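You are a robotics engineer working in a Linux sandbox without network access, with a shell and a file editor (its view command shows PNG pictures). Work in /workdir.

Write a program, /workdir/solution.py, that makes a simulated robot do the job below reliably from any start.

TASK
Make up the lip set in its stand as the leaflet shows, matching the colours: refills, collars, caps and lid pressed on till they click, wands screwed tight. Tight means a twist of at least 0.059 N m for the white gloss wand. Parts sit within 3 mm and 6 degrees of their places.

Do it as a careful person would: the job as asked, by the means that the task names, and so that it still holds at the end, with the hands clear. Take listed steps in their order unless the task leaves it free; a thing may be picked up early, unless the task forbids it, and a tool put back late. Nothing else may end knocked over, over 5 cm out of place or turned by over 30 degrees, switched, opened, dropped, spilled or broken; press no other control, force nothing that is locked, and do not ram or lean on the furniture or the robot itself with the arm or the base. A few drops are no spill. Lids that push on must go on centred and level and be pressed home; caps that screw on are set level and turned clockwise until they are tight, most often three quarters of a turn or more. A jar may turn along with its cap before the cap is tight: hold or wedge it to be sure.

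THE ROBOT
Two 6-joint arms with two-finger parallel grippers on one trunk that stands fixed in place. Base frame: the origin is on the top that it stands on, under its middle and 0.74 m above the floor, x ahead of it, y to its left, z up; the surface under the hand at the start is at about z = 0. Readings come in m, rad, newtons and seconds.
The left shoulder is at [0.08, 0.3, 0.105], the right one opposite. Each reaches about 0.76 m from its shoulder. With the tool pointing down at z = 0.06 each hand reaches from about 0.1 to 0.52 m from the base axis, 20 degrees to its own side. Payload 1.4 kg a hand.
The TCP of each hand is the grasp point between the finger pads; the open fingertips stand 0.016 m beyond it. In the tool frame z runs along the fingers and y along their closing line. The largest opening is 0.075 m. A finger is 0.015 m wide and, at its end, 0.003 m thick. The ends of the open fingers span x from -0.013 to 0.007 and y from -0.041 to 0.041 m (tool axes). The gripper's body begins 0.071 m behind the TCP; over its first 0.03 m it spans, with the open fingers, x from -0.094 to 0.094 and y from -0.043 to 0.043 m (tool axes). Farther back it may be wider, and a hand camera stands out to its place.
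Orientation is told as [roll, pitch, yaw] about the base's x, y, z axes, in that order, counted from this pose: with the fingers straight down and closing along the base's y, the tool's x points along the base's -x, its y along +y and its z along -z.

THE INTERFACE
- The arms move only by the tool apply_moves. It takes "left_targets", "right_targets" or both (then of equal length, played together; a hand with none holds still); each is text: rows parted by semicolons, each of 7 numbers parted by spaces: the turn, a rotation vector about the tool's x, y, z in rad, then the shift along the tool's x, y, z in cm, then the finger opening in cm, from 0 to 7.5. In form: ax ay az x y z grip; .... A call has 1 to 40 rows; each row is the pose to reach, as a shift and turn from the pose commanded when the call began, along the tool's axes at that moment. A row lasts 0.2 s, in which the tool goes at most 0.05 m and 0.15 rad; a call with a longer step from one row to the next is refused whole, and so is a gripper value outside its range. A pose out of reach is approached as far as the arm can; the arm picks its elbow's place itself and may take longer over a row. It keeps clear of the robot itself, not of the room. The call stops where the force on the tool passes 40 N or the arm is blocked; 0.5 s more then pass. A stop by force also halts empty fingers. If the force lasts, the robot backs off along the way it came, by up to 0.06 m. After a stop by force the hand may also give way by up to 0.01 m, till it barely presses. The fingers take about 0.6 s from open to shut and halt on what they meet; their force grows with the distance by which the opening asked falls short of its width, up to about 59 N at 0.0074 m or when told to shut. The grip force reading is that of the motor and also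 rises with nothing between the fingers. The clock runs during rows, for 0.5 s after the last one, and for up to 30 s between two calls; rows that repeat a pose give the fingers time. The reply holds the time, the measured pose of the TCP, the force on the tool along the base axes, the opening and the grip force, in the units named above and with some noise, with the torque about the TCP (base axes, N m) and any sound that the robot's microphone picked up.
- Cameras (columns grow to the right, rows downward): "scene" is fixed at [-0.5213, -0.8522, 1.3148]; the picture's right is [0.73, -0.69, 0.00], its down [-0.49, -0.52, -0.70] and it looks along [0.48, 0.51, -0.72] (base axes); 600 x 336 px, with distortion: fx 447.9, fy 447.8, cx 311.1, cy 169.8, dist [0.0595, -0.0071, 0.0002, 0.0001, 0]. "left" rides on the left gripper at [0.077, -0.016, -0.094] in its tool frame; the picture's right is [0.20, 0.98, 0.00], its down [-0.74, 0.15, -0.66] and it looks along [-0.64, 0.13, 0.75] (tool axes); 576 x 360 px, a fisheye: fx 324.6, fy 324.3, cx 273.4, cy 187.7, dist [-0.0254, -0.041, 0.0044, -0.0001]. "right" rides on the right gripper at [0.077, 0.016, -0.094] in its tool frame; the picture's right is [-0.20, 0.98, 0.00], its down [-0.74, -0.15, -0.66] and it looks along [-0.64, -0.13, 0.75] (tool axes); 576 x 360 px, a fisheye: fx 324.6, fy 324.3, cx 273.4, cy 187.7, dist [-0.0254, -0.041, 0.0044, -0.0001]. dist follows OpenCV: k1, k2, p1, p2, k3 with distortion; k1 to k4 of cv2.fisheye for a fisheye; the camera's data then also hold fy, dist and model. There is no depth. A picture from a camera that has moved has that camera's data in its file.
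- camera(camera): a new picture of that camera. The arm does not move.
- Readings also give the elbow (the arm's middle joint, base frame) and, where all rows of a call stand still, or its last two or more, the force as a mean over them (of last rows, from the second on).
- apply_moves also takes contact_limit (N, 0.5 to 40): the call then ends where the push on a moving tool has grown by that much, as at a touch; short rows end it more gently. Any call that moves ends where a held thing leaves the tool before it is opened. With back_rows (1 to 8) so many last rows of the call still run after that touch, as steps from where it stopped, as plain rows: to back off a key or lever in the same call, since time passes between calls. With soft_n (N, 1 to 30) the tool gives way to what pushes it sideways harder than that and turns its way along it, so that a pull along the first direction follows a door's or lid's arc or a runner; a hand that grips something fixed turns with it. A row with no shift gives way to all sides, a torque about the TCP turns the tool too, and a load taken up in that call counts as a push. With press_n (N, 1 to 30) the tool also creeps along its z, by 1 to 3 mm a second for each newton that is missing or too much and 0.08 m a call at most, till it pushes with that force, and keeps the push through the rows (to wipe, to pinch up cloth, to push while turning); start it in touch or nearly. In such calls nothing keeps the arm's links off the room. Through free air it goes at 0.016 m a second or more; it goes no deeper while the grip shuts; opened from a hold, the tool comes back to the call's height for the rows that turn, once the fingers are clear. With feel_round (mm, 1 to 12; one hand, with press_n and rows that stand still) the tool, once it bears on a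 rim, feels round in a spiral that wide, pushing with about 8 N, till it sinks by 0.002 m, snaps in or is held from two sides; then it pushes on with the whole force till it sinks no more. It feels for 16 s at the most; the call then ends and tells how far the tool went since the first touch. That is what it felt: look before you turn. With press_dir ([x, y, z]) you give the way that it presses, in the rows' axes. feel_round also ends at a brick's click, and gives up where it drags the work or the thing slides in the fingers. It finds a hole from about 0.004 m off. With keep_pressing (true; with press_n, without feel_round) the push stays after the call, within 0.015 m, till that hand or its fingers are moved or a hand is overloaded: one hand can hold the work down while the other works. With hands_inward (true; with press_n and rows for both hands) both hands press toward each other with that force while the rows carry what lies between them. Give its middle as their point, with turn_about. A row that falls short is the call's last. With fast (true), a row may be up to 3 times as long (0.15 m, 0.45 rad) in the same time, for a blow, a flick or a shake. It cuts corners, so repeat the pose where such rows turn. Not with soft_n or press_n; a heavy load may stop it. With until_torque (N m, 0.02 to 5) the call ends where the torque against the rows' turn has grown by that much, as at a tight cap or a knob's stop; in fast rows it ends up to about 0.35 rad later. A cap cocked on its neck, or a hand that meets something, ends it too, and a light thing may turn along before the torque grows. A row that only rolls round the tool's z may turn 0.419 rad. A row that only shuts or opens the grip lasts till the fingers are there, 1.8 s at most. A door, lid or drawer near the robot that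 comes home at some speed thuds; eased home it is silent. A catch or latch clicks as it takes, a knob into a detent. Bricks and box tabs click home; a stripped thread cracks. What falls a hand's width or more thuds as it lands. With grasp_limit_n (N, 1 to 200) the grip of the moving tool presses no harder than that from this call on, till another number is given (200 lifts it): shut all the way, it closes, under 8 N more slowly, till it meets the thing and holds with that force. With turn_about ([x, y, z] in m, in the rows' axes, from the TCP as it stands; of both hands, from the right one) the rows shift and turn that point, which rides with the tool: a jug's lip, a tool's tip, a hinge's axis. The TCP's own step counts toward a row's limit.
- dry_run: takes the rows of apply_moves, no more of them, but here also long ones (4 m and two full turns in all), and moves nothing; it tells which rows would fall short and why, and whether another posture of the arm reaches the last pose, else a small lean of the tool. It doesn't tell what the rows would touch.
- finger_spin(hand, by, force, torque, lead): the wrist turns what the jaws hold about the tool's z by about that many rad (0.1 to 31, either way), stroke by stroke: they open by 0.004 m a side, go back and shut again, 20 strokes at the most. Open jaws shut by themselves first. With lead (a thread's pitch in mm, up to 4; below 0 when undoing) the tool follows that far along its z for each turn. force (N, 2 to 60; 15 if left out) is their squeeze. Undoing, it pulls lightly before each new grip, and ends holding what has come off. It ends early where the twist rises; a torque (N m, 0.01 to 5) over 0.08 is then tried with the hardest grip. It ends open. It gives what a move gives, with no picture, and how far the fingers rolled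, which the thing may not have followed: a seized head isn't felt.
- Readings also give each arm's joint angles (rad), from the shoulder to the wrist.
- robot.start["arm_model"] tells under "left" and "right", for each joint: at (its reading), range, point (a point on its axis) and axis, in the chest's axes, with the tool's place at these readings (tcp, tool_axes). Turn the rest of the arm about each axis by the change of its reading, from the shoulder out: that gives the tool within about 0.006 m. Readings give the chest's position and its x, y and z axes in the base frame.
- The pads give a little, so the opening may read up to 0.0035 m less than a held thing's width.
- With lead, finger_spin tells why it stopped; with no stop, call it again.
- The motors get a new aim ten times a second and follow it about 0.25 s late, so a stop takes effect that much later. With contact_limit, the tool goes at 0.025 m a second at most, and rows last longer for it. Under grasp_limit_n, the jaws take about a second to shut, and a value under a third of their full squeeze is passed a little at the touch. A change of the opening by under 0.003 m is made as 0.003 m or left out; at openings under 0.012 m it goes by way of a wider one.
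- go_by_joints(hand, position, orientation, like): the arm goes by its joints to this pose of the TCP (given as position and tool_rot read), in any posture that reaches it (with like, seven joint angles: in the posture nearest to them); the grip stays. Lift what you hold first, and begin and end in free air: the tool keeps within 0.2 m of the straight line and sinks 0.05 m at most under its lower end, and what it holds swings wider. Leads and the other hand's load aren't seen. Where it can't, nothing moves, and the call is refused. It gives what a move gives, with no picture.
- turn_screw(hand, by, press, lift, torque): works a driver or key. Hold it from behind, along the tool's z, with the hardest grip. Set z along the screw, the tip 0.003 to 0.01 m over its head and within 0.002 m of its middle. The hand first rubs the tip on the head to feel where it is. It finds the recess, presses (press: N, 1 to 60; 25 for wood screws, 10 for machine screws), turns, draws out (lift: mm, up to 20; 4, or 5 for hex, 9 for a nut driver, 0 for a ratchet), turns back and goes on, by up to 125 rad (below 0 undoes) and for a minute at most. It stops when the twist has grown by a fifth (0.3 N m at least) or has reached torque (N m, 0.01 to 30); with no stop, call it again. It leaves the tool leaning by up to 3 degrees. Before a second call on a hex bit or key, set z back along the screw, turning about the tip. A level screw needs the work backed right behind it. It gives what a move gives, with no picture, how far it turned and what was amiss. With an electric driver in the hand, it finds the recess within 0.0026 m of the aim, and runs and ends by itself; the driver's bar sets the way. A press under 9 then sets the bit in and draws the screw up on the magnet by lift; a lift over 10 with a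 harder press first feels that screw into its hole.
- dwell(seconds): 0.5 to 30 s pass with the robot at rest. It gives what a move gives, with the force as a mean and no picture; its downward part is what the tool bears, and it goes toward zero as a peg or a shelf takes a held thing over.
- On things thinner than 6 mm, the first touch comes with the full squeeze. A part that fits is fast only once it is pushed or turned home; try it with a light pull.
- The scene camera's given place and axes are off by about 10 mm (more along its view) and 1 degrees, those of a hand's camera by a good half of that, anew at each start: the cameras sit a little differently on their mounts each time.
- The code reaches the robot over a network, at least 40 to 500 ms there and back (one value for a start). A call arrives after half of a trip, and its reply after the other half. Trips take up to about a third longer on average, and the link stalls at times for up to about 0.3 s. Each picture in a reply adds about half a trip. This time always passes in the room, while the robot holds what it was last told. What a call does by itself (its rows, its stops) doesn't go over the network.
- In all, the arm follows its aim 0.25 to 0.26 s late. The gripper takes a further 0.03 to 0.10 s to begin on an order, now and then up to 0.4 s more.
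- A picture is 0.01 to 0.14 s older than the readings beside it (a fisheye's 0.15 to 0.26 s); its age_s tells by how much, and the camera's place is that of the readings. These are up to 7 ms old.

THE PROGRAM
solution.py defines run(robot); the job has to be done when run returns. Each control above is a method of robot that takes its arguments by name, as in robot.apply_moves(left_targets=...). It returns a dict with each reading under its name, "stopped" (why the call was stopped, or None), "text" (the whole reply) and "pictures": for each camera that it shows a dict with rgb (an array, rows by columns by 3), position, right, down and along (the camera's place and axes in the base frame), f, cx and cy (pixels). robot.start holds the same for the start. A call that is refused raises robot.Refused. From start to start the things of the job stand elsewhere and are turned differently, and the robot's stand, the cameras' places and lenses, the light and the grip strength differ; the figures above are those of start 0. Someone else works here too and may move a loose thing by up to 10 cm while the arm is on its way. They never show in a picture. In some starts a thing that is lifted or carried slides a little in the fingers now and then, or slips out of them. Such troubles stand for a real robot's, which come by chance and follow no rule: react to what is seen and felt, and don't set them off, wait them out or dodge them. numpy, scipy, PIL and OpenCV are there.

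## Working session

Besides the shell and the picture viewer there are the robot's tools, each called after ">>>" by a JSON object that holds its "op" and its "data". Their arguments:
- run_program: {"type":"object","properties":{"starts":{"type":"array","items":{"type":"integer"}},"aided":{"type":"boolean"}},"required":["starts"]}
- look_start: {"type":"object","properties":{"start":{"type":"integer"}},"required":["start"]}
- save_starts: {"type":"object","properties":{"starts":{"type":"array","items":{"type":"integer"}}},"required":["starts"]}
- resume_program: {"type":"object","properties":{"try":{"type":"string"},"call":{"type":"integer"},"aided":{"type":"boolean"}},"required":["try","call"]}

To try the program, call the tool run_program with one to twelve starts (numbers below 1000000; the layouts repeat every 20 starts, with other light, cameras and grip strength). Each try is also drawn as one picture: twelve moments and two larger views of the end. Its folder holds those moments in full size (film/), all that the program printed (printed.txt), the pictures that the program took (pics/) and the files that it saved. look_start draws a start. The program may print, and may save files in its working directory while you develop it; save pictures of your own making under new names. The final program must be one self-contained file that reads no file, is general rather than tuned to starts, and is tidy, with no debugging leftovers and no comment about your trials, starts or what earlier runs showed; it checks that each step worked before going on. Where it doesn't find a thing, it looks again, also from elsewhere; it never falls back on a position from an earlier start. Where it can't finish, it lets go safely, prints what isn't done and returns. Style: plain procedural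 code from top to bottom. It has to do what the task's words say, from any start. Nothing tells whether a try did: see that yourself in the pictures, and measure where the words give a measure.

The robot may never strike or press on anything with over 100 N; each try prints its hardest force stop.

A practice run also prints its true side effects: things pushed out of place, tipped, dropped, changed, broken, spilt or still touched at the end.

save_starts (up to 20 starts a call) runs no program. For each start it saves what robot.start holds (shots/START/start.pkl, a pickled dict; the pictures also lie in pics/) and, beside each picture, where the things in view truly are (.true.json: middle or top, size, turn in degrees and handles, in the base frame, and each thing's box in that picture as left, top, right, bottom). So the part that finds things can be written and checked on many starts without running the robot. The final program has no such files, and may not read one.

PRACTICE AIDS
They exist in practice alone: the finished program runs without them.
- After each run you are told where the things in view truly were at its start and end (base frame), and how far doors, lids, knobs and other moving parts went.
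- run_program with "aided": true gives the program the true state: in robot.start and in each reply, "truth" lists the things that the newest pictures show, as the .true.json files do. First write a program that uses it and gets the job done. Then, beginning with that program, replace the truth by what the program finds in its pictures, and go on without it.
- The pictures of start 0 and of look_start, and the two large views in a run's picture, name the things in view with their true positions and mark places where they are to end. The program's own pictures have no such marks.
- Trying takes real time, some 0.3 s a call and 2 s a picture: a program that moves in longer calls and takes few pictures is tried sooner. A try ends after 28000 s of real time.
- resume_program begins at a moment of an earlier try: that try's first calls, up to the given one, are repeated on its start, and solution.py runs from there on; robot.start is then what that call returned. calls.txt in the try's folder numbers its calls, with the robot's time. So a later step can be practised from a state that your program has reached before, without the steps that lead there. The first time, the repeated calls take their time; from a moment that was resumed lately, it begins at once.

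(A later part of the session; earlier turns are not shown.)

```bash
cd /workdir && ls -la && wc -l *.py && cat kin.py exlib.py
```

```text
total 128
drwxr-xr-x  7 agent agent  4096 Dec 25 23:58 .
drwxr-xr-x 22 root  root   4096 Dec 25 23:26 ..
-rw-r--r--  1 agent agent  1550 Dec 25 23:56 an3.py
-rw-r--r--  1 agent agent  1131 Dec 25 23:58 an4.py
-rw-r--r--  1 agent agent  2731 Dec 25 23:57 body.py
-rw-r--r--  1 agent agent   516 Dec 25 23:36 e1.py
-rw-r--r--  1 agent agent  1799 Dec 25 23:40 e2.py
-rw-r--r--  1 agent agent  1488 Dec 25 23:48 e3.py
-rw-r--r--  1 agent agent  1660 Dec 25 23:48 exlib.py
-rw-r--r--  1 agent agent  2446 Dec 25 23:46 fingers.pkl
-rw-r--r--  1 agent agent  4015 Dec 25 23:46 fingers.py
-rw-r--r--  1 agent agent  1917 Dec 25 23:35 kin.py
-rw-r--r--  1 agent agent  1768 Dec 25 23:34 kin0.py
-rw-r--r--  1 agent agent  2554 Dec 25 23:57 l.txt
-rw-r--r--  1 agent agent  4463 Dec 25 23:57 partba.py
drwxr-xr-x  2 agent agent  4096 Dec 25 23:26 pics
-rw-r--r--  1 agent agent  1695 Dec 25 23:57 r.txt
drwxr-xr-x  7 agent agent  4096 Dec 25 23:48 runs
-rw-r--r--  1 agent agent   508 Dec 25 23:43 sheet.py
drwxr-xr-x 22 agent agent  4096 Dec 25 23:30 shots
-rw-r--r--  1 agent agent  5065 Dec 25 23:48 solution.py
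-rw-r--r--  1 agent agent 11578 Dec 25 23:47 standba.pkl
-rw-r--r--  1 agent agent  3673 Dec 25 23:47 standba.py
drwxr-xr-x  3 agent agent  4096 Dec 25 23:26 start0
-rw-r--r--  1 agent agent   489 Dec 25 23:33 undist.py
drwxr-xr-x  2 agent agent  4096 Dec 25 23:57 v
-rw-r--r--  1 agent agent  5146 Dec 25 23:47 vis0.py
   24 an3.py
   19 an4.py
   36 body.py
   12 e1.py
   28 e2.py
   27 e3.py
   29 exlib.py
   61 fingers.py
   36 kin.py
   37 kin0.py
   58 partba.py
    7 sheet.py
   92 solution.py
   59 standba.py
    9 undist.py
   86 vis0.py
  620 total
import numpy as np
from scipy.spatial.transform import Rotation as Rot
DOWN=np.diag([-1.,1,-1])
SIDE={'left':1,'right':-1}
def rx(a): c,s=np.cos(a),np.sin(a); return np.array([[1,0,0],[0,c,-s],[0,s,c]])
def ry(a): c,s=np.cos(a),np.sin(a); return np.array([[c,0,s],[0,1,0],[-s,0,c]])
def rz(a): c,s=np.cos(a),np.sin(a); return np.array([[c,-s,0],[s,c,0],[0,0,1]])
def pose(R,p):
    T=np.eye(4); T[:3,:3]=R; T[:3,3]=p; return T
def rpy(r): return rz(r[2])@ry(r[1])@rx(r[0])@DOWN
def to_rpy(R): return Rot.from_matrix(R@DOWN).as_euler('xyz')
FORE=np.hypot(.245,.06); FA=np.arctan2(.06,.245)
# q: yaw, shoulder, elbow, wrist pitch, wrist side, roll ; all zero at the reference pose, right-handed about z,y,y,y,x,z
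LO=np.array([-2.58,-1.53,0.035-np.pi/2,-1.536-np.pi/2,-1.535,-2.059]); HI=np.array([2.58,2.05,3.054-np.pi/2,1.536-np.pi/2,1.535,2.059])
def q_of(hand,j):
    s=SIDE[hand]
    return np.array([-s*j[0],j[1],j[3]-np.pi/2,j[4]-np.pi/2,s*(j[5]-np.pi/2),s*j[6]])
def fk(hand,q):
    R=rz(q[0]); p=np.array([.06,.3*SIDE[hand],.105])+R@[.02,0,0]
    R=R@ry(q[1]); p=p+R@[0,0,.264]
    R=R@ry(q[2]); p=p+R@[.245,0,.06]
    R=R@ry(q[3]); p=p+R@[0,0,-.074]
    R=R@rx(q[4])@rz(q[5]); p=p+R@[-.044,0,-.1663]
    return pose(R@DOWN,p)
def ik(hand,T):
    R=T[:3,:3]@DOWN; w=T[:3,3]-R@[-.044,0,-.1663]-[.06,.3*SIDE[hand],.105]
    q0=np.arctan2(w[1],w[0]); M=rz(-q0)@R
    ph=np.arctan2(M[0,2],M[2,2]); q4=-np.arcsin(M[1,2]); q5=np.arctan2(M[1,0],M[1,1])
    u=np.hypot(w[0],w[1])-.02+.074*np.sin(ph); v=w[2]+.074*np.cos(ph); d=np.hypot(u,v)
    c=(.264**2+d*d-FORE**2)/(2*.264*d)
    if abs(c)>1: return None
    q1=np.pi/2-np.arctan2(v,u)-np.arccos(c)
    el=np.arctan2(v-.264*np.cos(q1),u-.264*np.sin(q1)); q2=FA-el-q1
    return np.array([q0,q1,q2,ph-q1-q2,q4,q5])
def tool(p,yaw,tilt): return pose(rz(yaw)@ry(-tilt)@DOWN,p)
def ok(q,m=0.04): return q is not None and (q>LO+m).all() and (q<HI-m).all() and q[2]>-1.1
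import pickle
LOG=[]; CMD={}; GRIP={'left':7.5,'right':7.5}; LAST={}
def meas(r,h): return pose(rpy(r[h+'_tool_rot']),r[h+'_position'])
def log(kind,h,r,**k):
    d={a:b for a,b in r.items() if a not in('pictures',)}
    d.update(kind=kind,hand=h,cmd=None if h not in CMD else CMD[h].copy(),**k)
    if 'time_s' in r: LAST['r']=r
    LOG.append(d); return r
def save():
    pickle.dump(LOG,open('log.pkl','wb'))
def goj(robot,h,T):
    r=robot.go_by_joints(hand=h,position=[float(x) for x in T[:3,3]],orientation=[float(x) for x in to_rpy(T[:3,:3])]); CMD[h]=T.copy(); return log('goj',h,r)
def rows(h,Ts,g):
    A=np.linalg.inv(CMD[h]); out=[]
    for T in Ts:
        D=A@T; out.append(' '.join('%.5f'%x for x in [*Rot.from_matrix(D[:3,:3]).as_rotvec(),*(D[:3,3]*100),g]))
    return ';'.join(out)
def line(A,B,step=.04,ang=.12):
    w=Rot.from_matrix(B[:3,:3]@A[:3,:3].T).as_rotvec(); d=B[:3,3]-A[:3,3]
    n=max(1,int(np.ceil(max(np.linalg.norm(d)/step,np.linalg.norm(w)/ang))))
    return [pose(Rot.from_rotvec(w*i/n).as_matrix()@A[:3,:3],A[:3,3]+d*i/n) for i in range(1,n+1)]
def play(robot,h,Ts,g=None,tag='',**k):
    if g is not None: GRIP[h]=g
    r=robot.apply_moves(**{h+'_targets':rows(h,Ts,GRIP[h])},**k); CMD[h]=meas(r,h) if r['stopped'] else Ts[-1].copy(); return log('mv',h,r,tag=tag,path=Ts)
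def mv(robot,h,T,g=None,step=.04,hold=0,tag='',**k):
    return play(robot,h,line(CMD[h],T,step)+[T]*hold,g,tag,**k)
def pic(robot,h,tag=''):
    r=robot.camera(camera=h); log('pic',h,r,pic=r['pictures'][h],tag=tag,reading={a:b for a,b in LAST['r'].items() if a!='pictures'}); return r['pictures'][h]
def shift(T,d): T=T.copy(); T[:3,3]+=d; return T
```

```bash
cd /workdir && cat vis0.py fingers.py
```

```text
import numpy as np, cv2, pickle
from kin import *
def cam_pose(p): return pose(np.array([p['right'],p['down'],p['along']]).T,p['position'])
def project(p,P):
    r=np.hypot(P[...,0],P[...,1]); th=np.arctan2(r,P[...,2]); k=p['dist']; t2=th*th
    s=th*(1+t2*(k[0]+t2*(k[1]+t2*(k[2]+t2*k[3]))))/np.maximum(r,1e-12)
    return np.stack([p['f']*s*P[...,0]+p['cx'],p['fy']*s*P[...,1]+p['cy']],-1)
def rays(p,uv):
    uv=np.asarray(uv,float); x=(uv[...,0]-p['cx'])/p['f']; y=(uv[...,1]-p['cy'])/p['fy']; td=np.hypot(x,y); th=td.copy(); k=p['dist']
    for _ in range(12):
        t2=th*th; th=np.minimum(td/(1+t2*(k[0]+t2*(k[1]+t2*(k[2]+t2*k[3])))),1.4)
    s=np.sin(th)/np.maximum(td,1e-12)
    return np.stack([x*s,y*s,np.cos(th)],-1)
def tf(T,P): return np.asarray(P)@T[:3,:3].T+T[:3,3]
inv=np.linalg.inv
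def ex(x): return pose(Rot.from_rotvec(x[:3]).as_matrix(),x[3:6])
def lg(T): return np.r_[Rot.from_matrix(T[:3,:3]).as_rotvec(),T[:3,3]]
def meas(r,h): return pose(rpy(r[h+'_tool_rot']),r[h+'_position'])
def pics(run): return [e for e in pickle.load(open(f'runs/{run}/log.pkl','rb')) if e['kind']=='pic']
def zoom(rgb,box,s,gamma=1,grid=20):
    x0,y0,x1,y1=box; im=(255*(rgb[y0:y1,x0:x1,::-1]/255.)**gamma).astype(np.uint8); im=cv2.resize(im,None,fx=s,fy=s,interpolation=cv2.INTER_CUBIC)
    if grid:
        for x in range(-(-x0//grid)*grid,x1,grid): X=int((x-x0+.5)*s); cv2.line(im,(X,0),(X,8),(0,255,255)); cv2.putText(im,str(x),(X-12,20),0,.4,(0,255,255))
        for y in range(-(-y0//grid)*grid,y1,grid): Y=int((y-y0+.5)*s); cv2.line(im,(0,Y),(8,Y),(0,255,255)); cv2.putText(im,str(y),(10,Y+4),0,.4,(0,255,255))
        for x in range(-(-x0//grid)*grid,x1,grid):
            for y in range(-(-y0//grid)*grid,y1,grid): cv2.circle(im,(int((x-x0+.5)*s),int((y-y0+.5)*s)),1,(0,255,255),-1)
    return im
def dots(im,uv,box,s,col=(0,0,255)):
    for u,v in np.asarray(uv).reshape(-1,2):
        if np.isfinite(u) and abs(u)<2000 and abs(v)<2000: cv2.circle(im,(int((u-box[0]+.5)*s*8),int((v-box[1]+.5)*s*8)),8,col,-1,cv2.LINE_AA,3)
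def prep(p):
    if 'img' not in p: p['img']=cv2.GaussianBlur(p['rgb'].astype(np.float32),(0,0),.6)
    return p['img']
STEP=.5
def profiles(p,uv,n,R,wide=(-1.5,0,1.5)):
    s=np.arange(-R,R+1e-6,STEP); t=np.stack([-n[:,1],n[:,0]],1); out=0
    for w in wide:
        m=((uv+w*t)[:,None]+n[:,None]*s[None,:,None]).astype(np.float32)
        out=out+cv2.remap(prep(p),m[...,0],m[...,1],cv2.INTER_CUBIC,borderMode=cv2.BORDER_REPLICATE)
    return s,out/len(wide)
def search(p,uv,n,R,pol=None,floor=2.0):
    s,pr=profiles(p,uv,n,R+1.5)
    g=(pr[:,2:]-pr[:,:-2]); s=s[1:-1]
    m=np.linalg.norm(g,axis=2)
    if pol is not None:
        m=np.where(pol[:,None]*g.sum(2)<0,0,m)
    pk=(m[:,1:-1]>=m[:,:-2])&(m[:,1:-1]>m[:,2:])
    sc=np.where(pk,np.sqrt(m[:,1:-1])*np.exp(-.5*(s[1:-1]/(R*.7))**2),0)
    k=sc.argmax(1)+1; i=np.arange(len(k)); a,b,c=m[i,k-1],m[i,k],m[i,k+1]
    d=s[k]+STEP*.5*(a-c)/np.minimum(a-2*b+c,-1e-6)
    good=(sc.max(1)>0)&(b>floor)
    return np.where(good,d,0),np.where(good,b,0)
def normals(p,P,T):
    uv=project(p,P); d=project(p,P+1e-4*T)-uv; d/=np.maximum(np.linalg.norm(d,axis=1,keepdims=True),1e-9)
    return uv,np.stack([d[:,1],-d[:,0]],1)
def inside(p,uv,m=4):
    return (uv[:,0]>m)&(uv[:,0]<575-m)&(uv[:,1]>m)&(uv[:,1]<359-m)&(np.hypot(uv[:,0]-p['cx'],uv[:,1]-p['cy'])<305)
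def topview(p,C,S,z,ext=(.13,.08),res=.0002):
    x,y=np.meshgrid(np.arange(-ext[0],ext[0],res),np.arange(ext[1],-ext[1],-res))
    uv=project(p,tf(inv(C)@S,np.stack([x,y,np.full_like(x,z)],-1))).astype(np.float32)
    return cv2.remap(p['rgb'][...,::-1].copy(),uv[...,0],uv[...,1],cv2.INTER_CUBIC)
from scipy.spatial import ConvexHull
def hull(P):
    e=np.unique(np.round(ConvexHull(P).equations,7),axis=0); return e
def blocked(planes,eye,P,margin):
    a=planes[:,:3]@eye+planes[:,3]-margin; b=(P-eye)@planes[:,:3].T
    with np.errstate(divide='ignore',invalid='ignore'): t=-a/b
    lo=np.where(b<0,t,-np.inf).max(1); hi=np.where(b>=0,t,np.inf).min(1)
    return (lo<hi)&(lo<1)&(hi>0)
def finger_hulls(gap):
    out=[]
    for s in(-1,1):
        for W in([[.005,0,.0162],[.0056,.0024,.015],[-.010,0,.015],[-.010,.0024,.015],[.0056,0,-.0126],[.0056,.0072,-.0126],[-.030,0,-.0126],[-.030,.004,-.0126]],
                 [[.0056,0,-.0126],[.0056,.0072,-.0126],[-.030,0,-.0126],[-.030,.004,-.0126],[.0056,0,-.075],[.0056,.025,-.054],[.0056,.025,-.075],[-.07,0,-.068],[-.07,.02,-.068]]):
            W=np.array(W); W[:,1]=s*(gap/2+W[:,1]); out.append(hull(W))
    out.append(hull([[x,y,z] for x in(-.09,.012) for y in(-.06,.06) for z in(-.062,-.2)]))
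    return out
def unfingered(X,gap,Pc,m=.0012):
    P=tf(X,Pc); return ~np.any([blocked(H,X[:3,3],P,m) for H in finger_hulls(gap)],0)
def gn(res,x,S,nrob,scale,iters=4):
    from scipy.optimize._numdiff import approx_derivative,group_columns
    grp=group_columns(S)
    for it in range(iters):
        r=res(x); J=approx_derivative(res,x,sparsity=(S,grp),abs_step=1e-3,method='2-point').tocsr(); w=np.ones(len(r)); w[:nrob]=1/(1+(r[:nrob]/scale)**2)
        H=(J.T@J.multiply(w[:,None])).toarray(); x=x-np.linalg.solve(H,J.T@(w*r))
    return x,H
from vis0 import *
from scipy.optimize import least_squares
from scipy.sparse import lil_matrix
np.set_printoptions(precision=4,suppress=True,linewidth=170)
# vertices x,e,z
V0=np.array([[.005,0,.016],[.005,.0025,.016],[.005,.007,-.013],[.005,.025,-.053],[.005,.025,-.0625],[-.008,0,.014],[-.050,0,-.035]]*2)
SEG=[(1,2,.1,.9,8,1),(2,3,.05,.92,14,1),(3,4,.25,.8,3,1),(5,6,.08,.8,14,-1),(0,5,.25,.8,3,-1),(0,1,.4,.6,2,1)]
def pts(V,h,gap):
    P=[];T=[];pol=[]
    for f,s in enumerate([-1,1]):
        W=V[7*f:7*f+7].copy(); W[:,1]=s*SIDE[h]*(gap/2+W[:,1])
        for a,b,t0,t1,n,o in SEG:
            t=np.linspace(t0,t1,n)[:,None]; P.append(W[a]+(W[b]-W[a])*t); T.append(np.tile((W[b]-W[a])/np.linalg.norm(W[b]-W[a]),(n,1))); pol+= [o*s*SIDE[h]]*n
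    return np.vstack(P),np.vstack(T),np.array(pol)
X0={'left':ex([-0.5993,-0.4882,1.3037,0.077,-0.016,-0.094]),'right':ex([-0.5148,-0.6328,1.6899,0.077,0.016,-0.094])}
def Xof(h,x): return pose(Rot.from_rotvec(x[:3]).as_matrix()@X0[h][:3,:3],X0[h][:3,3]+x[3:])
if __name__=='__main__':
    obs=[]; cams=[]
    for s in range(20):
        d=pickle.load(open(f'shots/{s}/start.pkl','rb'))
        for h in ['left','right']: obs.append((len(cams),h,d['pictures'][h],.0749)); cams.append(h)
    P5=pics('005_start0')
    for i in [3,4,9,10,11,12,15,18,20,43,44,49,50,51,52,54]:
        e=P5[i]; h=e['hand']; obs.append((int(h=='right'),h,e['pic'],e['reading'][h+'_finger_gap']))
    V=V0.copy(); C=np.zeros((len(cams),6))
    for c,h,p,g in obs[:40]:
        P,T,pol=pts(V,h,g); gray=cv2.GaussianBlur(np.log(p['rgb'].astype(np.float32).sum(2)+30),(0,0),2.0)
        G=np.stack(np.meshgrid(*[np.arange(-.012,.0121,.001)]*3),-1).reshape(-1,3)
        Ti=inv(X0[h]); uv0,n=normals(p,tf(Ti,P),T@Ti[:3,:3].T)
        uv=project(p,(P[None]-X0[h][:3,3]-G[:,None])@X0[h][:3,:3]).astype(np.float32); n=n.astype(np.float32)
        f=lambda m:cv2.remap(gray,m[...,0],m[...,1],cv2.INTER_LINEAR,borderMode=cv2.BORDER_REPLICATE)
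        sc=np.clip((f(uv+2*n)-f(uv-2*n))*pol,-.1,.3).mean(1); C[c,3:]=G[sc.argmax()]
    print(C[:,3:].mean(0),C[:,3:].std(0))
    for R in [6,5,4,3,2,2,2]:
        M=[]
        for c,h,p,g in obs:
            P,T,pol=pts(V,h,g); Ti=inv(Xof(h,C[c])); uv,n=normals(p,tf(Ti,P),T@Ti[:3,:3].T); d,w=search(p,uv,n,R,pol); w=np.clip(w/12,0,1)*inside(p,uv)
            M.append((uv+n*d[:,None],n,w))
        def res(x,parts=False):
            V=x[:42].reshape(-1,3)*1e-3; C=x[42:].reshape(-1,6)*1e-3; r=[]
            for (c,h,p,g),(m,n,w) in zip(obs,M):
                P,_,_=pts(V,h,g); r.append(((project(p,tf(inv(Xof(h,C[c])),P))-m)*n).sum(1)*w)
            if parts: return r
            e=V[[0,5,6,7,12,13],1]
            return np.r_[np.concatenate(r)/.3,(V-V0).ravel()/.004,(e-e.mean())/.0001,(V[:7]-V[7:]).ravel()/.0005,(C/np.r_[[.008]*3,[.004]*3]).ravel()]
        x0=np.r_[V.ravel(),C.ravel()]*1e3; n=len(M[0][2]); N=len(res(x0)); S=lil_matrix((N,len(x0))); S[:N-C.size,:42]=1
        for k,(c,*_) in enumerate(obs): S[k*n:k*n+n,42+6*c:48+6*c]=1
        for k in range(C.size): S[N-C.size+k,42+k]=1
        from scipy.optimize._numdiff import approx_derivative,group_columns
        grp=group_columns(S); x=x0
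        for it in range(4):
            r=res(x); J=approx_derivative(res,x,sparsity=(S,grp),abs_step=1e-3,method='2-point').toarray(); w=np.ones(N); k=n*len(obs); w[:k]=1/(1+(r[:k]/(R*.7))**2)
            x=x-np.linalg.solve(J.T@(J*w[:,None]),J.T@(w*r))
        V=x[:42].reshape(-1,3)*1e-3; C=x[42:].reshape(-1,6)*1e-3
        r=np.array(res(x,True)); print(R,np.median(abs(r[r!=0])),r.std())
    print(V); print(C.mean(0),C.std(0)); print(np.round(np.median(r,0),2)); print(np.round(r.std(1),2)); print(C[:6])
    pickle.dump((V,C),open('fingers.pkl','wb'))
    ims=[]
    for k in [0,1,2,3,41,50]:
        c,h,p,g=obs[k]; box=(20,110,520,360); im=zoom(p['rgb'],box,1.8,.55,0); dots(im,project(p,tf(inv(Xof(h,C[c])),pts(V,h,g)[0])),box,1.8); ims.append(im)
    cv2.imwrite('v/a.png',np.vstack([np.hstack(ims[i:i+2]) for i in (0,2,4)]))
```

```bash
cd /workdir && cat body.py partba.py standba.py; cat shots/0/pics/000_scene.true.json | head -c 6000
```

```text
from vis0 import *
# pieces: (form, half width at foot, at top, z0, z1); rings: (radius, z)
def shapes(D):
    return {
 'tube':dict(pieces=[('box',D['tw'],D['tw'],0,D['th']),('round',D['tn'],D['tn'],D['th'],78)],rings=[(D['tn'],78),(D['tb'],78),(D['tn'],D['th'])]),
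 'case':dict(pieces=[('box',D['cw'],D['cw'],0,D['ch']),('round',D['cn'],D['cn'],D['ch'],D['ct'])],rings=[(D['cn'],D['ct']),(D['cb'],D['ct']),(D['cn'],D['ch'])]),
 'pot':dict(pieces=[('box',D['pw'],D['pw'],0,D['ph']),('round',D['pn'],D['pn'],D['ph'],D['pt'])],rings=[(D['pb'],D['pt']),(D['pn'],D['ph'])]),
 'collar':dict(pieces=[('round',D['kr'],D['kr'],0,D['kh'])],rings=[(D['kr'],0),(D['kr'],D['kh']),(D['kb'],D['kh'])]),
 'cap':dict(pieces=[('round',D['ar'],D['ar'],0,D['ah'])],rings=[(D['ar'],0),(D['ar'],D['ah'])]),
 'lid':dict(pieces=[('round',D['lr'],D['lr'],0,D['lh'])],rings=[(D['lr'],0),(D['lr'],D['lh'])]),
 'wand':dict(pieces=[('round',D['wr'],D['wr'],D['w0'],D['w1'])],rings=[(D['wr'],D['w0']),(D['wr'],D['w1'])]),
 'refill':dict(pieces=[('round',D['rr'],D['rr'],0,D['rh']),('round',D['r1'],D['r2'],D['rh'],36),('round',D['r2'],D['r3'],36,42),('round',D['r3'],D['r4'],42,46.5)],rings=[(D['r1'],D['rh'])]),
 'holder':dict(pieces=[('round',D['hr'],D['hr'],0,D['hh'])],rings=[(D['hr'],0),(D['hr'],D['hh'])]),
    }
D0=dict(tw=9,th=60,tn=6,tb=3.5,cw=11,ch=30,cn=9,cb=7,ct=42,pw=19,ph=22,pn=16,pb=14.5,pt=30,kr=9,kh=10,kb=6.5,ar=11.5,ah=53,lr=18.5,lh=12,wr=9,w0=48,w1=78,rr=6.5,rh=26,r1=5.5,r2=5.5,r3=4.5,r4=2.5,hr=10,hh=6)
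def segs(a,b,n):
    t=(np.arange(n)[:,None]+.5)/n; t=.5+(t-.5)*.9; a=np.array(a,float); b=np.array(b,float)
    return a+(b-a)*t,np.tile((b-a)/np.linalg.norm(b-a),(n,1))
def edges(sh,eye,N=None):
    out=[]
    for f,r0,r1,z0,z1 in sh['pieces']:
        if f=='box':
            c=np.array([[-1,-1],[1,-1],[1,1],[-1,1],[-1,-1]])*r0
            for j in range(4): out+=[segs([*c[j],z],[*c[j+1],z],5) for z in(z0,z1)]+[segs([*c[j],z0],[*c[j],z1],8)]
        else:
            az=np.arctan2(eye[1],eye[0]); a=np.arccos(np.clip((r0+(r1-r0)/(z1-z0)*(eye[2]*1e3-z0))/(np.hypot(eye[0],eye[1])*1e3),-1,1))
            for b in(az+a,az-a): out.append(segs([r0*np.cos(b),r0*np.sin(b),z0],[r1*np.cos(b),r1*np.sin(b),z1],6))
    a=np.arange(20)*np.pi/10
    for r,z in sh['rings']: out.append((np.c_[r*np.cos(a),r*np.sin(a),z+0*a],np.c_[-np.sin(a),np.cos(a),0*a]))
    return np.vstack([o[0] for o in out])*1e-3,np.vstack([o[1] for o in out])
def solids(sh):
    out=[]
    for f,r0,r1,z0,z1 in sh['pieces']:
        a=np.arange(4)*np.pi/2+np.pi/4 if f=='box' else np.arange(20)*np.pi/10; k=2**.5 if f=='box' else 1
        out.append(hull(np.vstack([np.c_[k*r*np.cos(a),k*r*np.sin(a),z+0*a] for r,z in((r0,z0),(r1,z1))])*1e-3))
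    return out
from body import *
from fingers import Xof
from scipy.sparse import lil_matrix
import sys
np.set_printoptions(precision=2,suppress=True,linewidth=170)
V,CF=pickle.load(open('fingers.pkl','rb'))
h=sys.argv[1]
if h=='left':
    PP=pics('006_start0')[:18]; yaw=92; dq=np.array([-.005,.01,-.008,.015,.008,-.022])
    B=[('case',.275,.141),('case',.271,.265),('case',.273,.203),('pot',.294,.322),('refill',.343,.205),('refill',.345,.143),('refill',.341,.267),('holder',.343,.205),('holder',.345,.143),('holder',.341,.267),('cap',.411,.269),('cap',.413,.207),('cap',.415,.145),('lid',.374,.325)]
else:
    PP=pics('005_start0')[31:42]+pics('006_start0')[18:19]; yaw=95; dq=np.array([-.033,.016,-.012,.037,.029,.022])
    B=[('tube',.334,-.303),('tube',.339,-.365),('tube',.328,-.241),('collar',.259,-.247),('collar',.264,-.309),('collar',.269,-.371),('wand',.4,-.235),('wand',.4055,-.297),('wand',.411,-.359)]
X=Xof(h,CF[int(h=='right')]); K=list(D0); D=np.array([D0[k] for k in K],float); Di=D.copy()
Bp=np.array([[x*1e3,y*1e3,np.radians(yaw)*1e3] for _,x,y in B]); Bi=Bp.copy()
Cs=[fk(h,ik(h,meas(e['reading'],h))+dq)@X for e in PP]; C0=[c.copy() for c in Cs]
def Tb(k,b): return pose(rz(b[2]*1e-3),[b[0]*1e-3,b[1]*1e-3,.011 if k=='wand' else .005])
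def allpts(SH,Bp,C):
    P=[];T=[];I=[]
    for i,((k,_,_),b) in enumerate(zip(B,Bp)):
        A=Tb(k,b); p,t=edges(SH[k],tf(inv(A),C[:3,3])); P.append(tf(A,p)); T.append(t@A[:3,:3].T); I+=[i]*len(p)
    return np.vstack(P),np.vstack(T),np.array(I)
def visible(SH,Bp,C,P,I):
    v=np.ones(len(P),bool)
    for i,((k,_,_),b) in enumerate(zip(B,Bp)):
        A=inv(Tb(k,b))
        for H in solids(SH[k]): v&=~blocked(H,tf(A,C[:3,3]),tf(A,P),np.where(I==i,-.0003,.0006)[:,None])
    return v
SH=shapes(dict(zip(K,D)))
for j,e in enumerate(PP):
    p=e['pic']; C=Cs[j]; P,T,I=allpts(SH,Bp,C); Ti=inv(C); uv,n=normals(p,tf(Ti,P),T@Ti[:3,:3].T); v=visible(SH,Bp,C,P,I)&inside(p,uv,10)&unfingered(X,.075,tf(Ti,P),.003)
    g=cv2.GaussianBlur(p['rgb'].astype(np.float32),(0,0),1.2); d=np.stack(np.meshgrid(*[np.arange(-.01,.0101,.001)]*2,[-.003,0,.003]),-1).reshape(-1,3); n=n[v].astype(np.float32)
    uv=project(p,tf(Ti,P[v][None]+d[:,None])).astype(np.float32); f=lambda m:cv2.remap(g,m[...,0],m[...,1],cv2.INTER_LINEAR,borderMode=cv2.BORDER_REPLICATE)
    sc=np.sqrt(np.linalg.norm(f(uv+1.5*n)-f(uv-1.5*n),axis=2)).mean(1); Cs[j]=pose(np.eye(3),-d[sc.argmax()])@C; print(d[sc.argmax()]*1e3,end=' ')
nd=len(D); nb=Bp.size
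for R in [5,4,3,3,2,2,1.5,1.5]:
    SH=shapes(dict(zip(K,D))); M=[]
    for e,C in zip(PP,Cs):
        p=e['pic']; P,T,I=allpts(SH,Bp,C); Ti=inv(C); Pc=tf(Ti,P); uv,n=normals(p,Pc,T@Ti[:3,:3].T); d,w=search(p,uv,n,R); w=np.clip(w/12,0,1)*inside(p,uv)*unfingered(X,.075,Pc)*visible(SH,Bp,C,P,I); M.append((uv+n*d[:,None],n,w))
    def res(x,parts=False):
        SH=shapes(dict(zip(K,x[:nd]))); b=x[nd:nd+nb].reshape(-1,3); r=[]; pr=[]
        for e,C,Cp,(m,n,w),c in zip(PP,Cs,C0,M,x[nd+nb:].reshape(-1,6)*1e-3):
            r.append(((project(e['pic'],tf(inv(C@ex(c)),allpts(SH,b,C)[0]))-m)*n).sum(1)*w); pr.append(lg(inv(Cp)@C@ex(c))/np.r_[[.015]*3,[.005]*3])
        if parts: return r
        return np.r_[np.concatenate(r)/.4,(x[:nd]-Di)/2,((b-Bi)/np.array([[(3 if k=='lid' else .3)]*2+[10] for k,_,_ in B])).ravel(),np.concatenate(pr)]
    x=np.r_[D,Bp.ravel(),np.zeros(6*len(PP))]; n=len(P); N=len(res(x)); S=lil_matrix((N,len(x))); S[:N-6*len(PP),:nd]=1
    for k in range(len(PP)):
        S[k*n:k*n+n,nd+nb+6*k:nd+nb+6*k+6]=1; S[N-6*len(PP)+6*k:N-6*len(PP)+6*k+6,nd+nb+6*k:nd+nb+6*k+6]=1
        for i in range(len(B)): S[k*n+np.where(I==i)[0][0]:k*n+np.where(I==i)[0][-1]+1,nd+3*i:nd+3*i+3]=1
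    for k in range(nb): S[n*len(PP)+nd+k,nd+k]=1
    x,H=gn(res,x,S,n*len(PP),R*.6,2); r=np.array(res(x,True)); D=x[:nd]; Bp=x[nd:nd+nb].reshape(-1,3); Cs=[C@ex(c) for C,c in zip(Cs,x[nd+nb:].reshape(-1,6)*1e-3)]
    print(R,np.median(abs(r[r!=0])))
print({k:round(float(d),2) for k,d,d0 in zip(K,D,Di) if abs(d-d0)>1e-4}); print(Bp)
for e,C in zip(PP,Cs): print((ik(h,C@inv(X))-ik(h,meas(e['reading'],h)))*1e3,ik(h,meas(e['reading'],h)))
ims=[]; SH=shapes(dict(zip(K,D)))
for j in ([4,6,8,13] if h=='left' else [5,7,8,4]):
    p=PP[j]['pic']; P,T,I=allpts(SH,Bp,Cs[j]); box=(40,0,520,300); im=zoom(p['rgb'],box,1.9,.7,0); dots(im,project(p,tf(inv(Cs[j]),P[M[j][2]>0])),box,1.9,(255,255,0)); ims.append(im[::-1,::-1])
cv2.imwrite(f'v/{h}.png',np.vstack([np.hstack(ims[:2]),np.hstack(ims[2:])]))
from vis0 import *
from fingers import Xof
from scipy.sparse import lil_matrix
np.set_printoptions(precision=2,suppress=True,linewidth=170)
V,CF=pickle.load(open('fingers.pkl','rb'))
RE=[[0,0,220,110]]+[[x,27,19.3,19.3] for x in(-84,-32,20)]+[[x,-27,23.3,23.3] for x in(-84,-32,20)]+[[79,0,40,40]]+[[x,11.5,18,6] for x in(-84,-32,20)]+[[x,-44.5,18,6] for x in(-84,-32,20)]
RE=np.array(RE,float)
NS=[(30,15)]+[(5,5)]*6+[(9,9)]+[(4,1)]*6
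def pts(G):
    P=[];T=[];I=[]
    for k,((x,y,w,h),(nx,ny)) in enumerate(zip(G*1e-3,NS)):
        c=np.array([[-1,-1],[1,-1],[1,1],[-1,1],[-1,-1]])*[w/2,h/2]+[x,y]
        for j in range(4):
            n=(nx,ny)[j%2]; t=(np.arange(n)[:,None]+1)/(n+1); P.append(c[j]+(c[j+1]-c[j])*t); T.append(np.tile((c[j+1]-c[j])/np.linalg.norm(c[j+1]-c[j]),(n,1))); I+=[k]*n
    P=np.vstack(P);T=np.vstack(T)
    return np.c_[P,np.full(len(P),.03)],np.c_[T,np.zeros(len(P))],np.array(I)
def coarse(p,C,P,T,vis,rng=.02):
    g=cv2.GaussianBlur(p['rgb'].astype(np.float32),(0,0),1.5)[...,2]; best=(-1e9,)
    d=np.stack(np.meshgrid(np.arange(-rng,rng,.001),np.arange(-rng,rng,.001),[0]),-1).reshape(-1,3)
    for a in np.radians([-3,-1.5,0,1.5,3]):
      for dz in(-.008,-.004,0,.004,.008):
        A=pose(rz(a),[0,0,dz]); Ti=inv(C)@A; _,n=normals(p,tf(Ti,P[vis]),T[vis]@Ti[:3,:3].T); n=n.astype(np.float32)
        uv=project(p,tf(Ti,P[vis][None]+d[:,None])).astype(np.float32)
        f=lambda m:cv2.remap(g,m[...,0],m[...,1],cv2.INTER_LINEAR,borderMode=cv2.BORDER_REPLICATE)
        sc=np.sqrt(abs(f(uv+1.5*n)-f(uv-1.5*n))).mean(1)
        if sc.max()>best[0]: best=(sc.max(),inv(A@pose(np.eye(3),d[sc.argmax()]))@C)
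    return best[1]
if __name__=='__main__':
    S0=pose(rz(np.radians(-30)),[.313,-.052,0]); PP=pics('005_start0')
    ids=[1,2,3,4,5,6,7,8,9,10,11,12,13,14,15,16,17,18]+list(range(42,59))
    obs=[]; P,T,I=pts(RE)
    for i in ids:
        e=PP[i]; h=e['hand']; X=Xof(h,CF[int(h=='right')]); C=inv(S0)@meas(e['reading'],h)@X; p=e['pic']; g=e['reading'][h+'_finger_gap']
        vis=unfingered(X,g,tf(inv(C),P),.003)&inside(p,project(p,tf(inv(C),P)),15)
        obs.append([e,X,g,coarse(p,C,P,T,vis)])
    G=RE.copy(); ng=G.size
    for R in [6,4,3,2,2,1.5]:
        M=[];P,T,I=pts(G)
        for e,X,g,C in obs:
            p=e['pic']; Ti=inv(C); Pc=tf(Ti,P); uv,n=normals(p,Pc,T@Ti[:3,:3].T); d,w=search(p,uv,n,R); w=np.clip(w/15,0,1)*inside(p,uv)*unfingered(X,g,Pc)
            M.append((uv+n*d[:,None],n,w))
        def res(x,parts=False):
            G=x[:ng].reshape(-1,4); P=pts(G)[0]; r=[]
            for (e,X,g,C),(m,n,w),c in zip(obs,M,x[ng:].reshape(-1,6)*1e-3): r.append(((project(e['pic'],tf(inv(C@ex(c)),P))-m)*n).sum(1)*w)
            if parts: return r
            return np.r_[np.concatenate(r)/.3,((G-RE)/np.r_[.001,[3]*13][:,None]).ravel(),x[ng:]/20]
        x=np.r_[G.ravel(),np.zeros(6*len(obs))]; n=len(P); N=len(res(x)); S=lil_matrix((N,len(x))); S[:N-6*len(obs),:ng]=1
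        for k in range(len(obs)): S[k*n:k*n+n,ng+6*k:ng+6*k+6]=1
        for k in range(6*len(obs)): S[N-6*len(obs)+k,ng+k]=1
        x,H=gn(res,x,S,n*len(obs),R*.8,3); r=np.array(res(x,True)); G=x[:ng].reshape(-1,4)
        for o,c in zip(obs,x[ng:].reshape(-1,6)*1e-3): o[3]=o[3]@ex(c)
        print(R,np.median(abs(r[r!=0])))
    print(G)
    out=[]
    for i,(e,X,g,C),rr in zip(ids,obs,r):
        h=e['hand']; Tt=S0@C@inv(X); Tm=meas(e['reading'],h); 
        print(i,h,(rr!=0).sum(),'%.2f'%np.median(abs(rr[rr!=0])),'dp',(Tt[:3,3]-Tm[:3,3])*1e3,'dR',np.degrees(Rot.from_matrix(Tt[:3,:3]@Tm[:3,:3].T).as_rotvec()),'dq',(ik(h,Tt)-ik(h,Tm))*1e3,ik(h,Tm))
        out.append((i,h,Tt,Tm))
    pickle.dump(out,open('standba.pkl','wb'))
{"time_s": 0.0, "things": [{"name": "stone lip set stand", "centre": [0.313, -0.052, 0.015], "size": [0.22, 0.11, 0.03], "yaw": -30.0, "tilt": 0, "foot_top_z": [0.0, 0.03], "box": [294, 176, 345, 211]}, {"name": "red lipstick case", "centre": [0.275, 0.141, 0.026], "size": [0.022, 0.022, 0.042], "yaw": 92.0, "tilt": 0, "foot_top_z": [0.005, 0.047], "box": [280, 165, 288, 176]}, {"name": "pink lipstick case", "centre": [0.271, 0.265, 0.026], "size": [0.022, 0.022, 0.042], "yaw": 92.0, "tilt": 0, "foot_top_z": [0.005, 0.047], "box": [260, 150, 268, 161]}, {"name": "purple lipstick case", "centre": [0.273, 0.203, 0.026], "size": [0.022, 0.022, 0.042], "yaw": 92.0, "tilt": 0, "foot_top_z": [0.005, 0.047], "box": [270, 158, 278, 168]}, {"name": "orange gloss tube", "centre": [0.334, -0.303, 0.044], "size": [0.018, 0.018, 0.078], "yaw": 95.0, "tilt": 0, "foot_top_z": [0.005, 0.083], "box": [374, 215, 383, 232]}, {"name": "brown gloss tube", "centre": [0.339, -0.365, 0.044], "size": [0.018, 0.018, 0.078], "yaw": 95.0, "tilt": 0, "foot_top_z": [0.005, 0.083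], "box": [389, 225, 398, 242]}, {"name": "teal gloss tube", "centre": [0.328, -0.241, 0.044], "size": [0.018, 0.018, 0.078], "yaw": 95.0, "tilt": 0, "foot_top_z": [0.005, 0.083], "box": [361, 206, 368, 223]}, {"name": "green balm pot", "centre": [0.294, 0.322, 0.02], "size": [0.038, 0.038, 0.03], "yaw": 92.0, "tilt": 0, "foot_top_z": [0.005, 0.035], "box": [253, 141, 265, 153]}, {"name": "red lipstick refill", "centre": [0.343, 0.205, 0.029], "size": [0.013, 0.013, 0.048], "yaw": 92.0, "tilt": 0, "foot_top_z": [0.005, 0.053]}, {"name": "gold lipstick cap", "centre": [0.411, 0.269, 0.032], "size": [0.023, 0.023, 0.053], "yaw": 92.0, "tilt": 0, "foot_top_z": [0.005, 0.058], "box": [285, 132, 291, 145]}, {"name": "pink lipstick refill", "centre": [0.345, 0.143, 0.029], "size": [0.013, 0.013, 0.048], "yaw": 92.0, "tilt": 0, "foot_top_z": [0.005, 0.053], "box": [295, 157, 298, 165]}, {"name": "gold lipstick cap", "centre": [0.413, 0.207, 0.032], "size": [0.023, 0.023, 0.053], "yaw": 92.0, "tilt": 0, "foot_top_z": [0.005, 0.058], "box": [296, 139, 301, 152]}, {"name": "purple lipstick refill", "centre": [0.341, 0.267, 0.029], "size": [0.013, 0.013, 0.048], "yaw": 92.0, "tilt": 0, "foot_top_z": [0.005, 0.053], "box": [274, 142, 278, 150]}, {"name": "gold lipstick cap", "centre": [0.415, 0.145, 0.032], "size": [0.023, 0.023, 0.053], "yaw": 92.0, "tilt": 0, "foot_top_z": [0.005, 0.058], "box": [306, 146, 311, 158]}, {"name": "gold gloss collar", "centre": [0.259, -0.247, 0.01], "size": [0.018, 0.018, 0.01], "yaw": 95.0, "tilt": 0, "foot_top_z": [0.005, 0.015], "box": [349, 229, 354, 234]}, {"name": "white gloss wand", "centre": [0.4, -0.235, 0.05], "size": [0.018, 0.018, 0.078], "yaw": 95.0, "tilt": 0, "foot_top_z": [0.011, 0.089], "box": [374, 193, 380, 202]}]}
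```

>>> {"op": "look_start", "data": {"start": 0}}

```text
time_s: 0.0
left_position: [0.3985, 0.294, 0.1128]
left_tool_rot: [-0.011, 0.005, 0.009]
left_ft_force: [-0.2, -0.9, -0.6]
left_moment: [-0.02, -0.01, 0.0]
left_finger_gap: 0.0749
left_grip_force: 0.0
left_joint angles: [0.01, 0.438, 0.0, 1.339, 1.37, 1.559, 0.019]
left_elbow: [0.1919, 0.2989, 0.3439]
right_position: [0.398, -0.2934, 0.1212]
right_tool_rot: [0.012, 0.021, -0.005]
right_ft_force: [0.1, -0.3, 0.6]
right_moment: [-0.01, -0.03, 0.0]
right_finger_gap: 0.0749
right_grip_force: 0.1
right_joint angles: [0.012, 0.452, 0.0, 1.286, 1.422, 1.557, 0.017]
right_elbow: [0.196, -0.2981, 0.3418]
chest position: [0.0001, -0.0001, 0.1049]
chest axes: [[1.0, 0.0, 0.0], [0.0, 1.0, 0.0], [0.0, 0.0, 1.0]]
pictures: runs/007_start0/pics/000_scene.png, runs/007_start0/pics/000_right.png, runs/007_start0/pics/000_left.png
```

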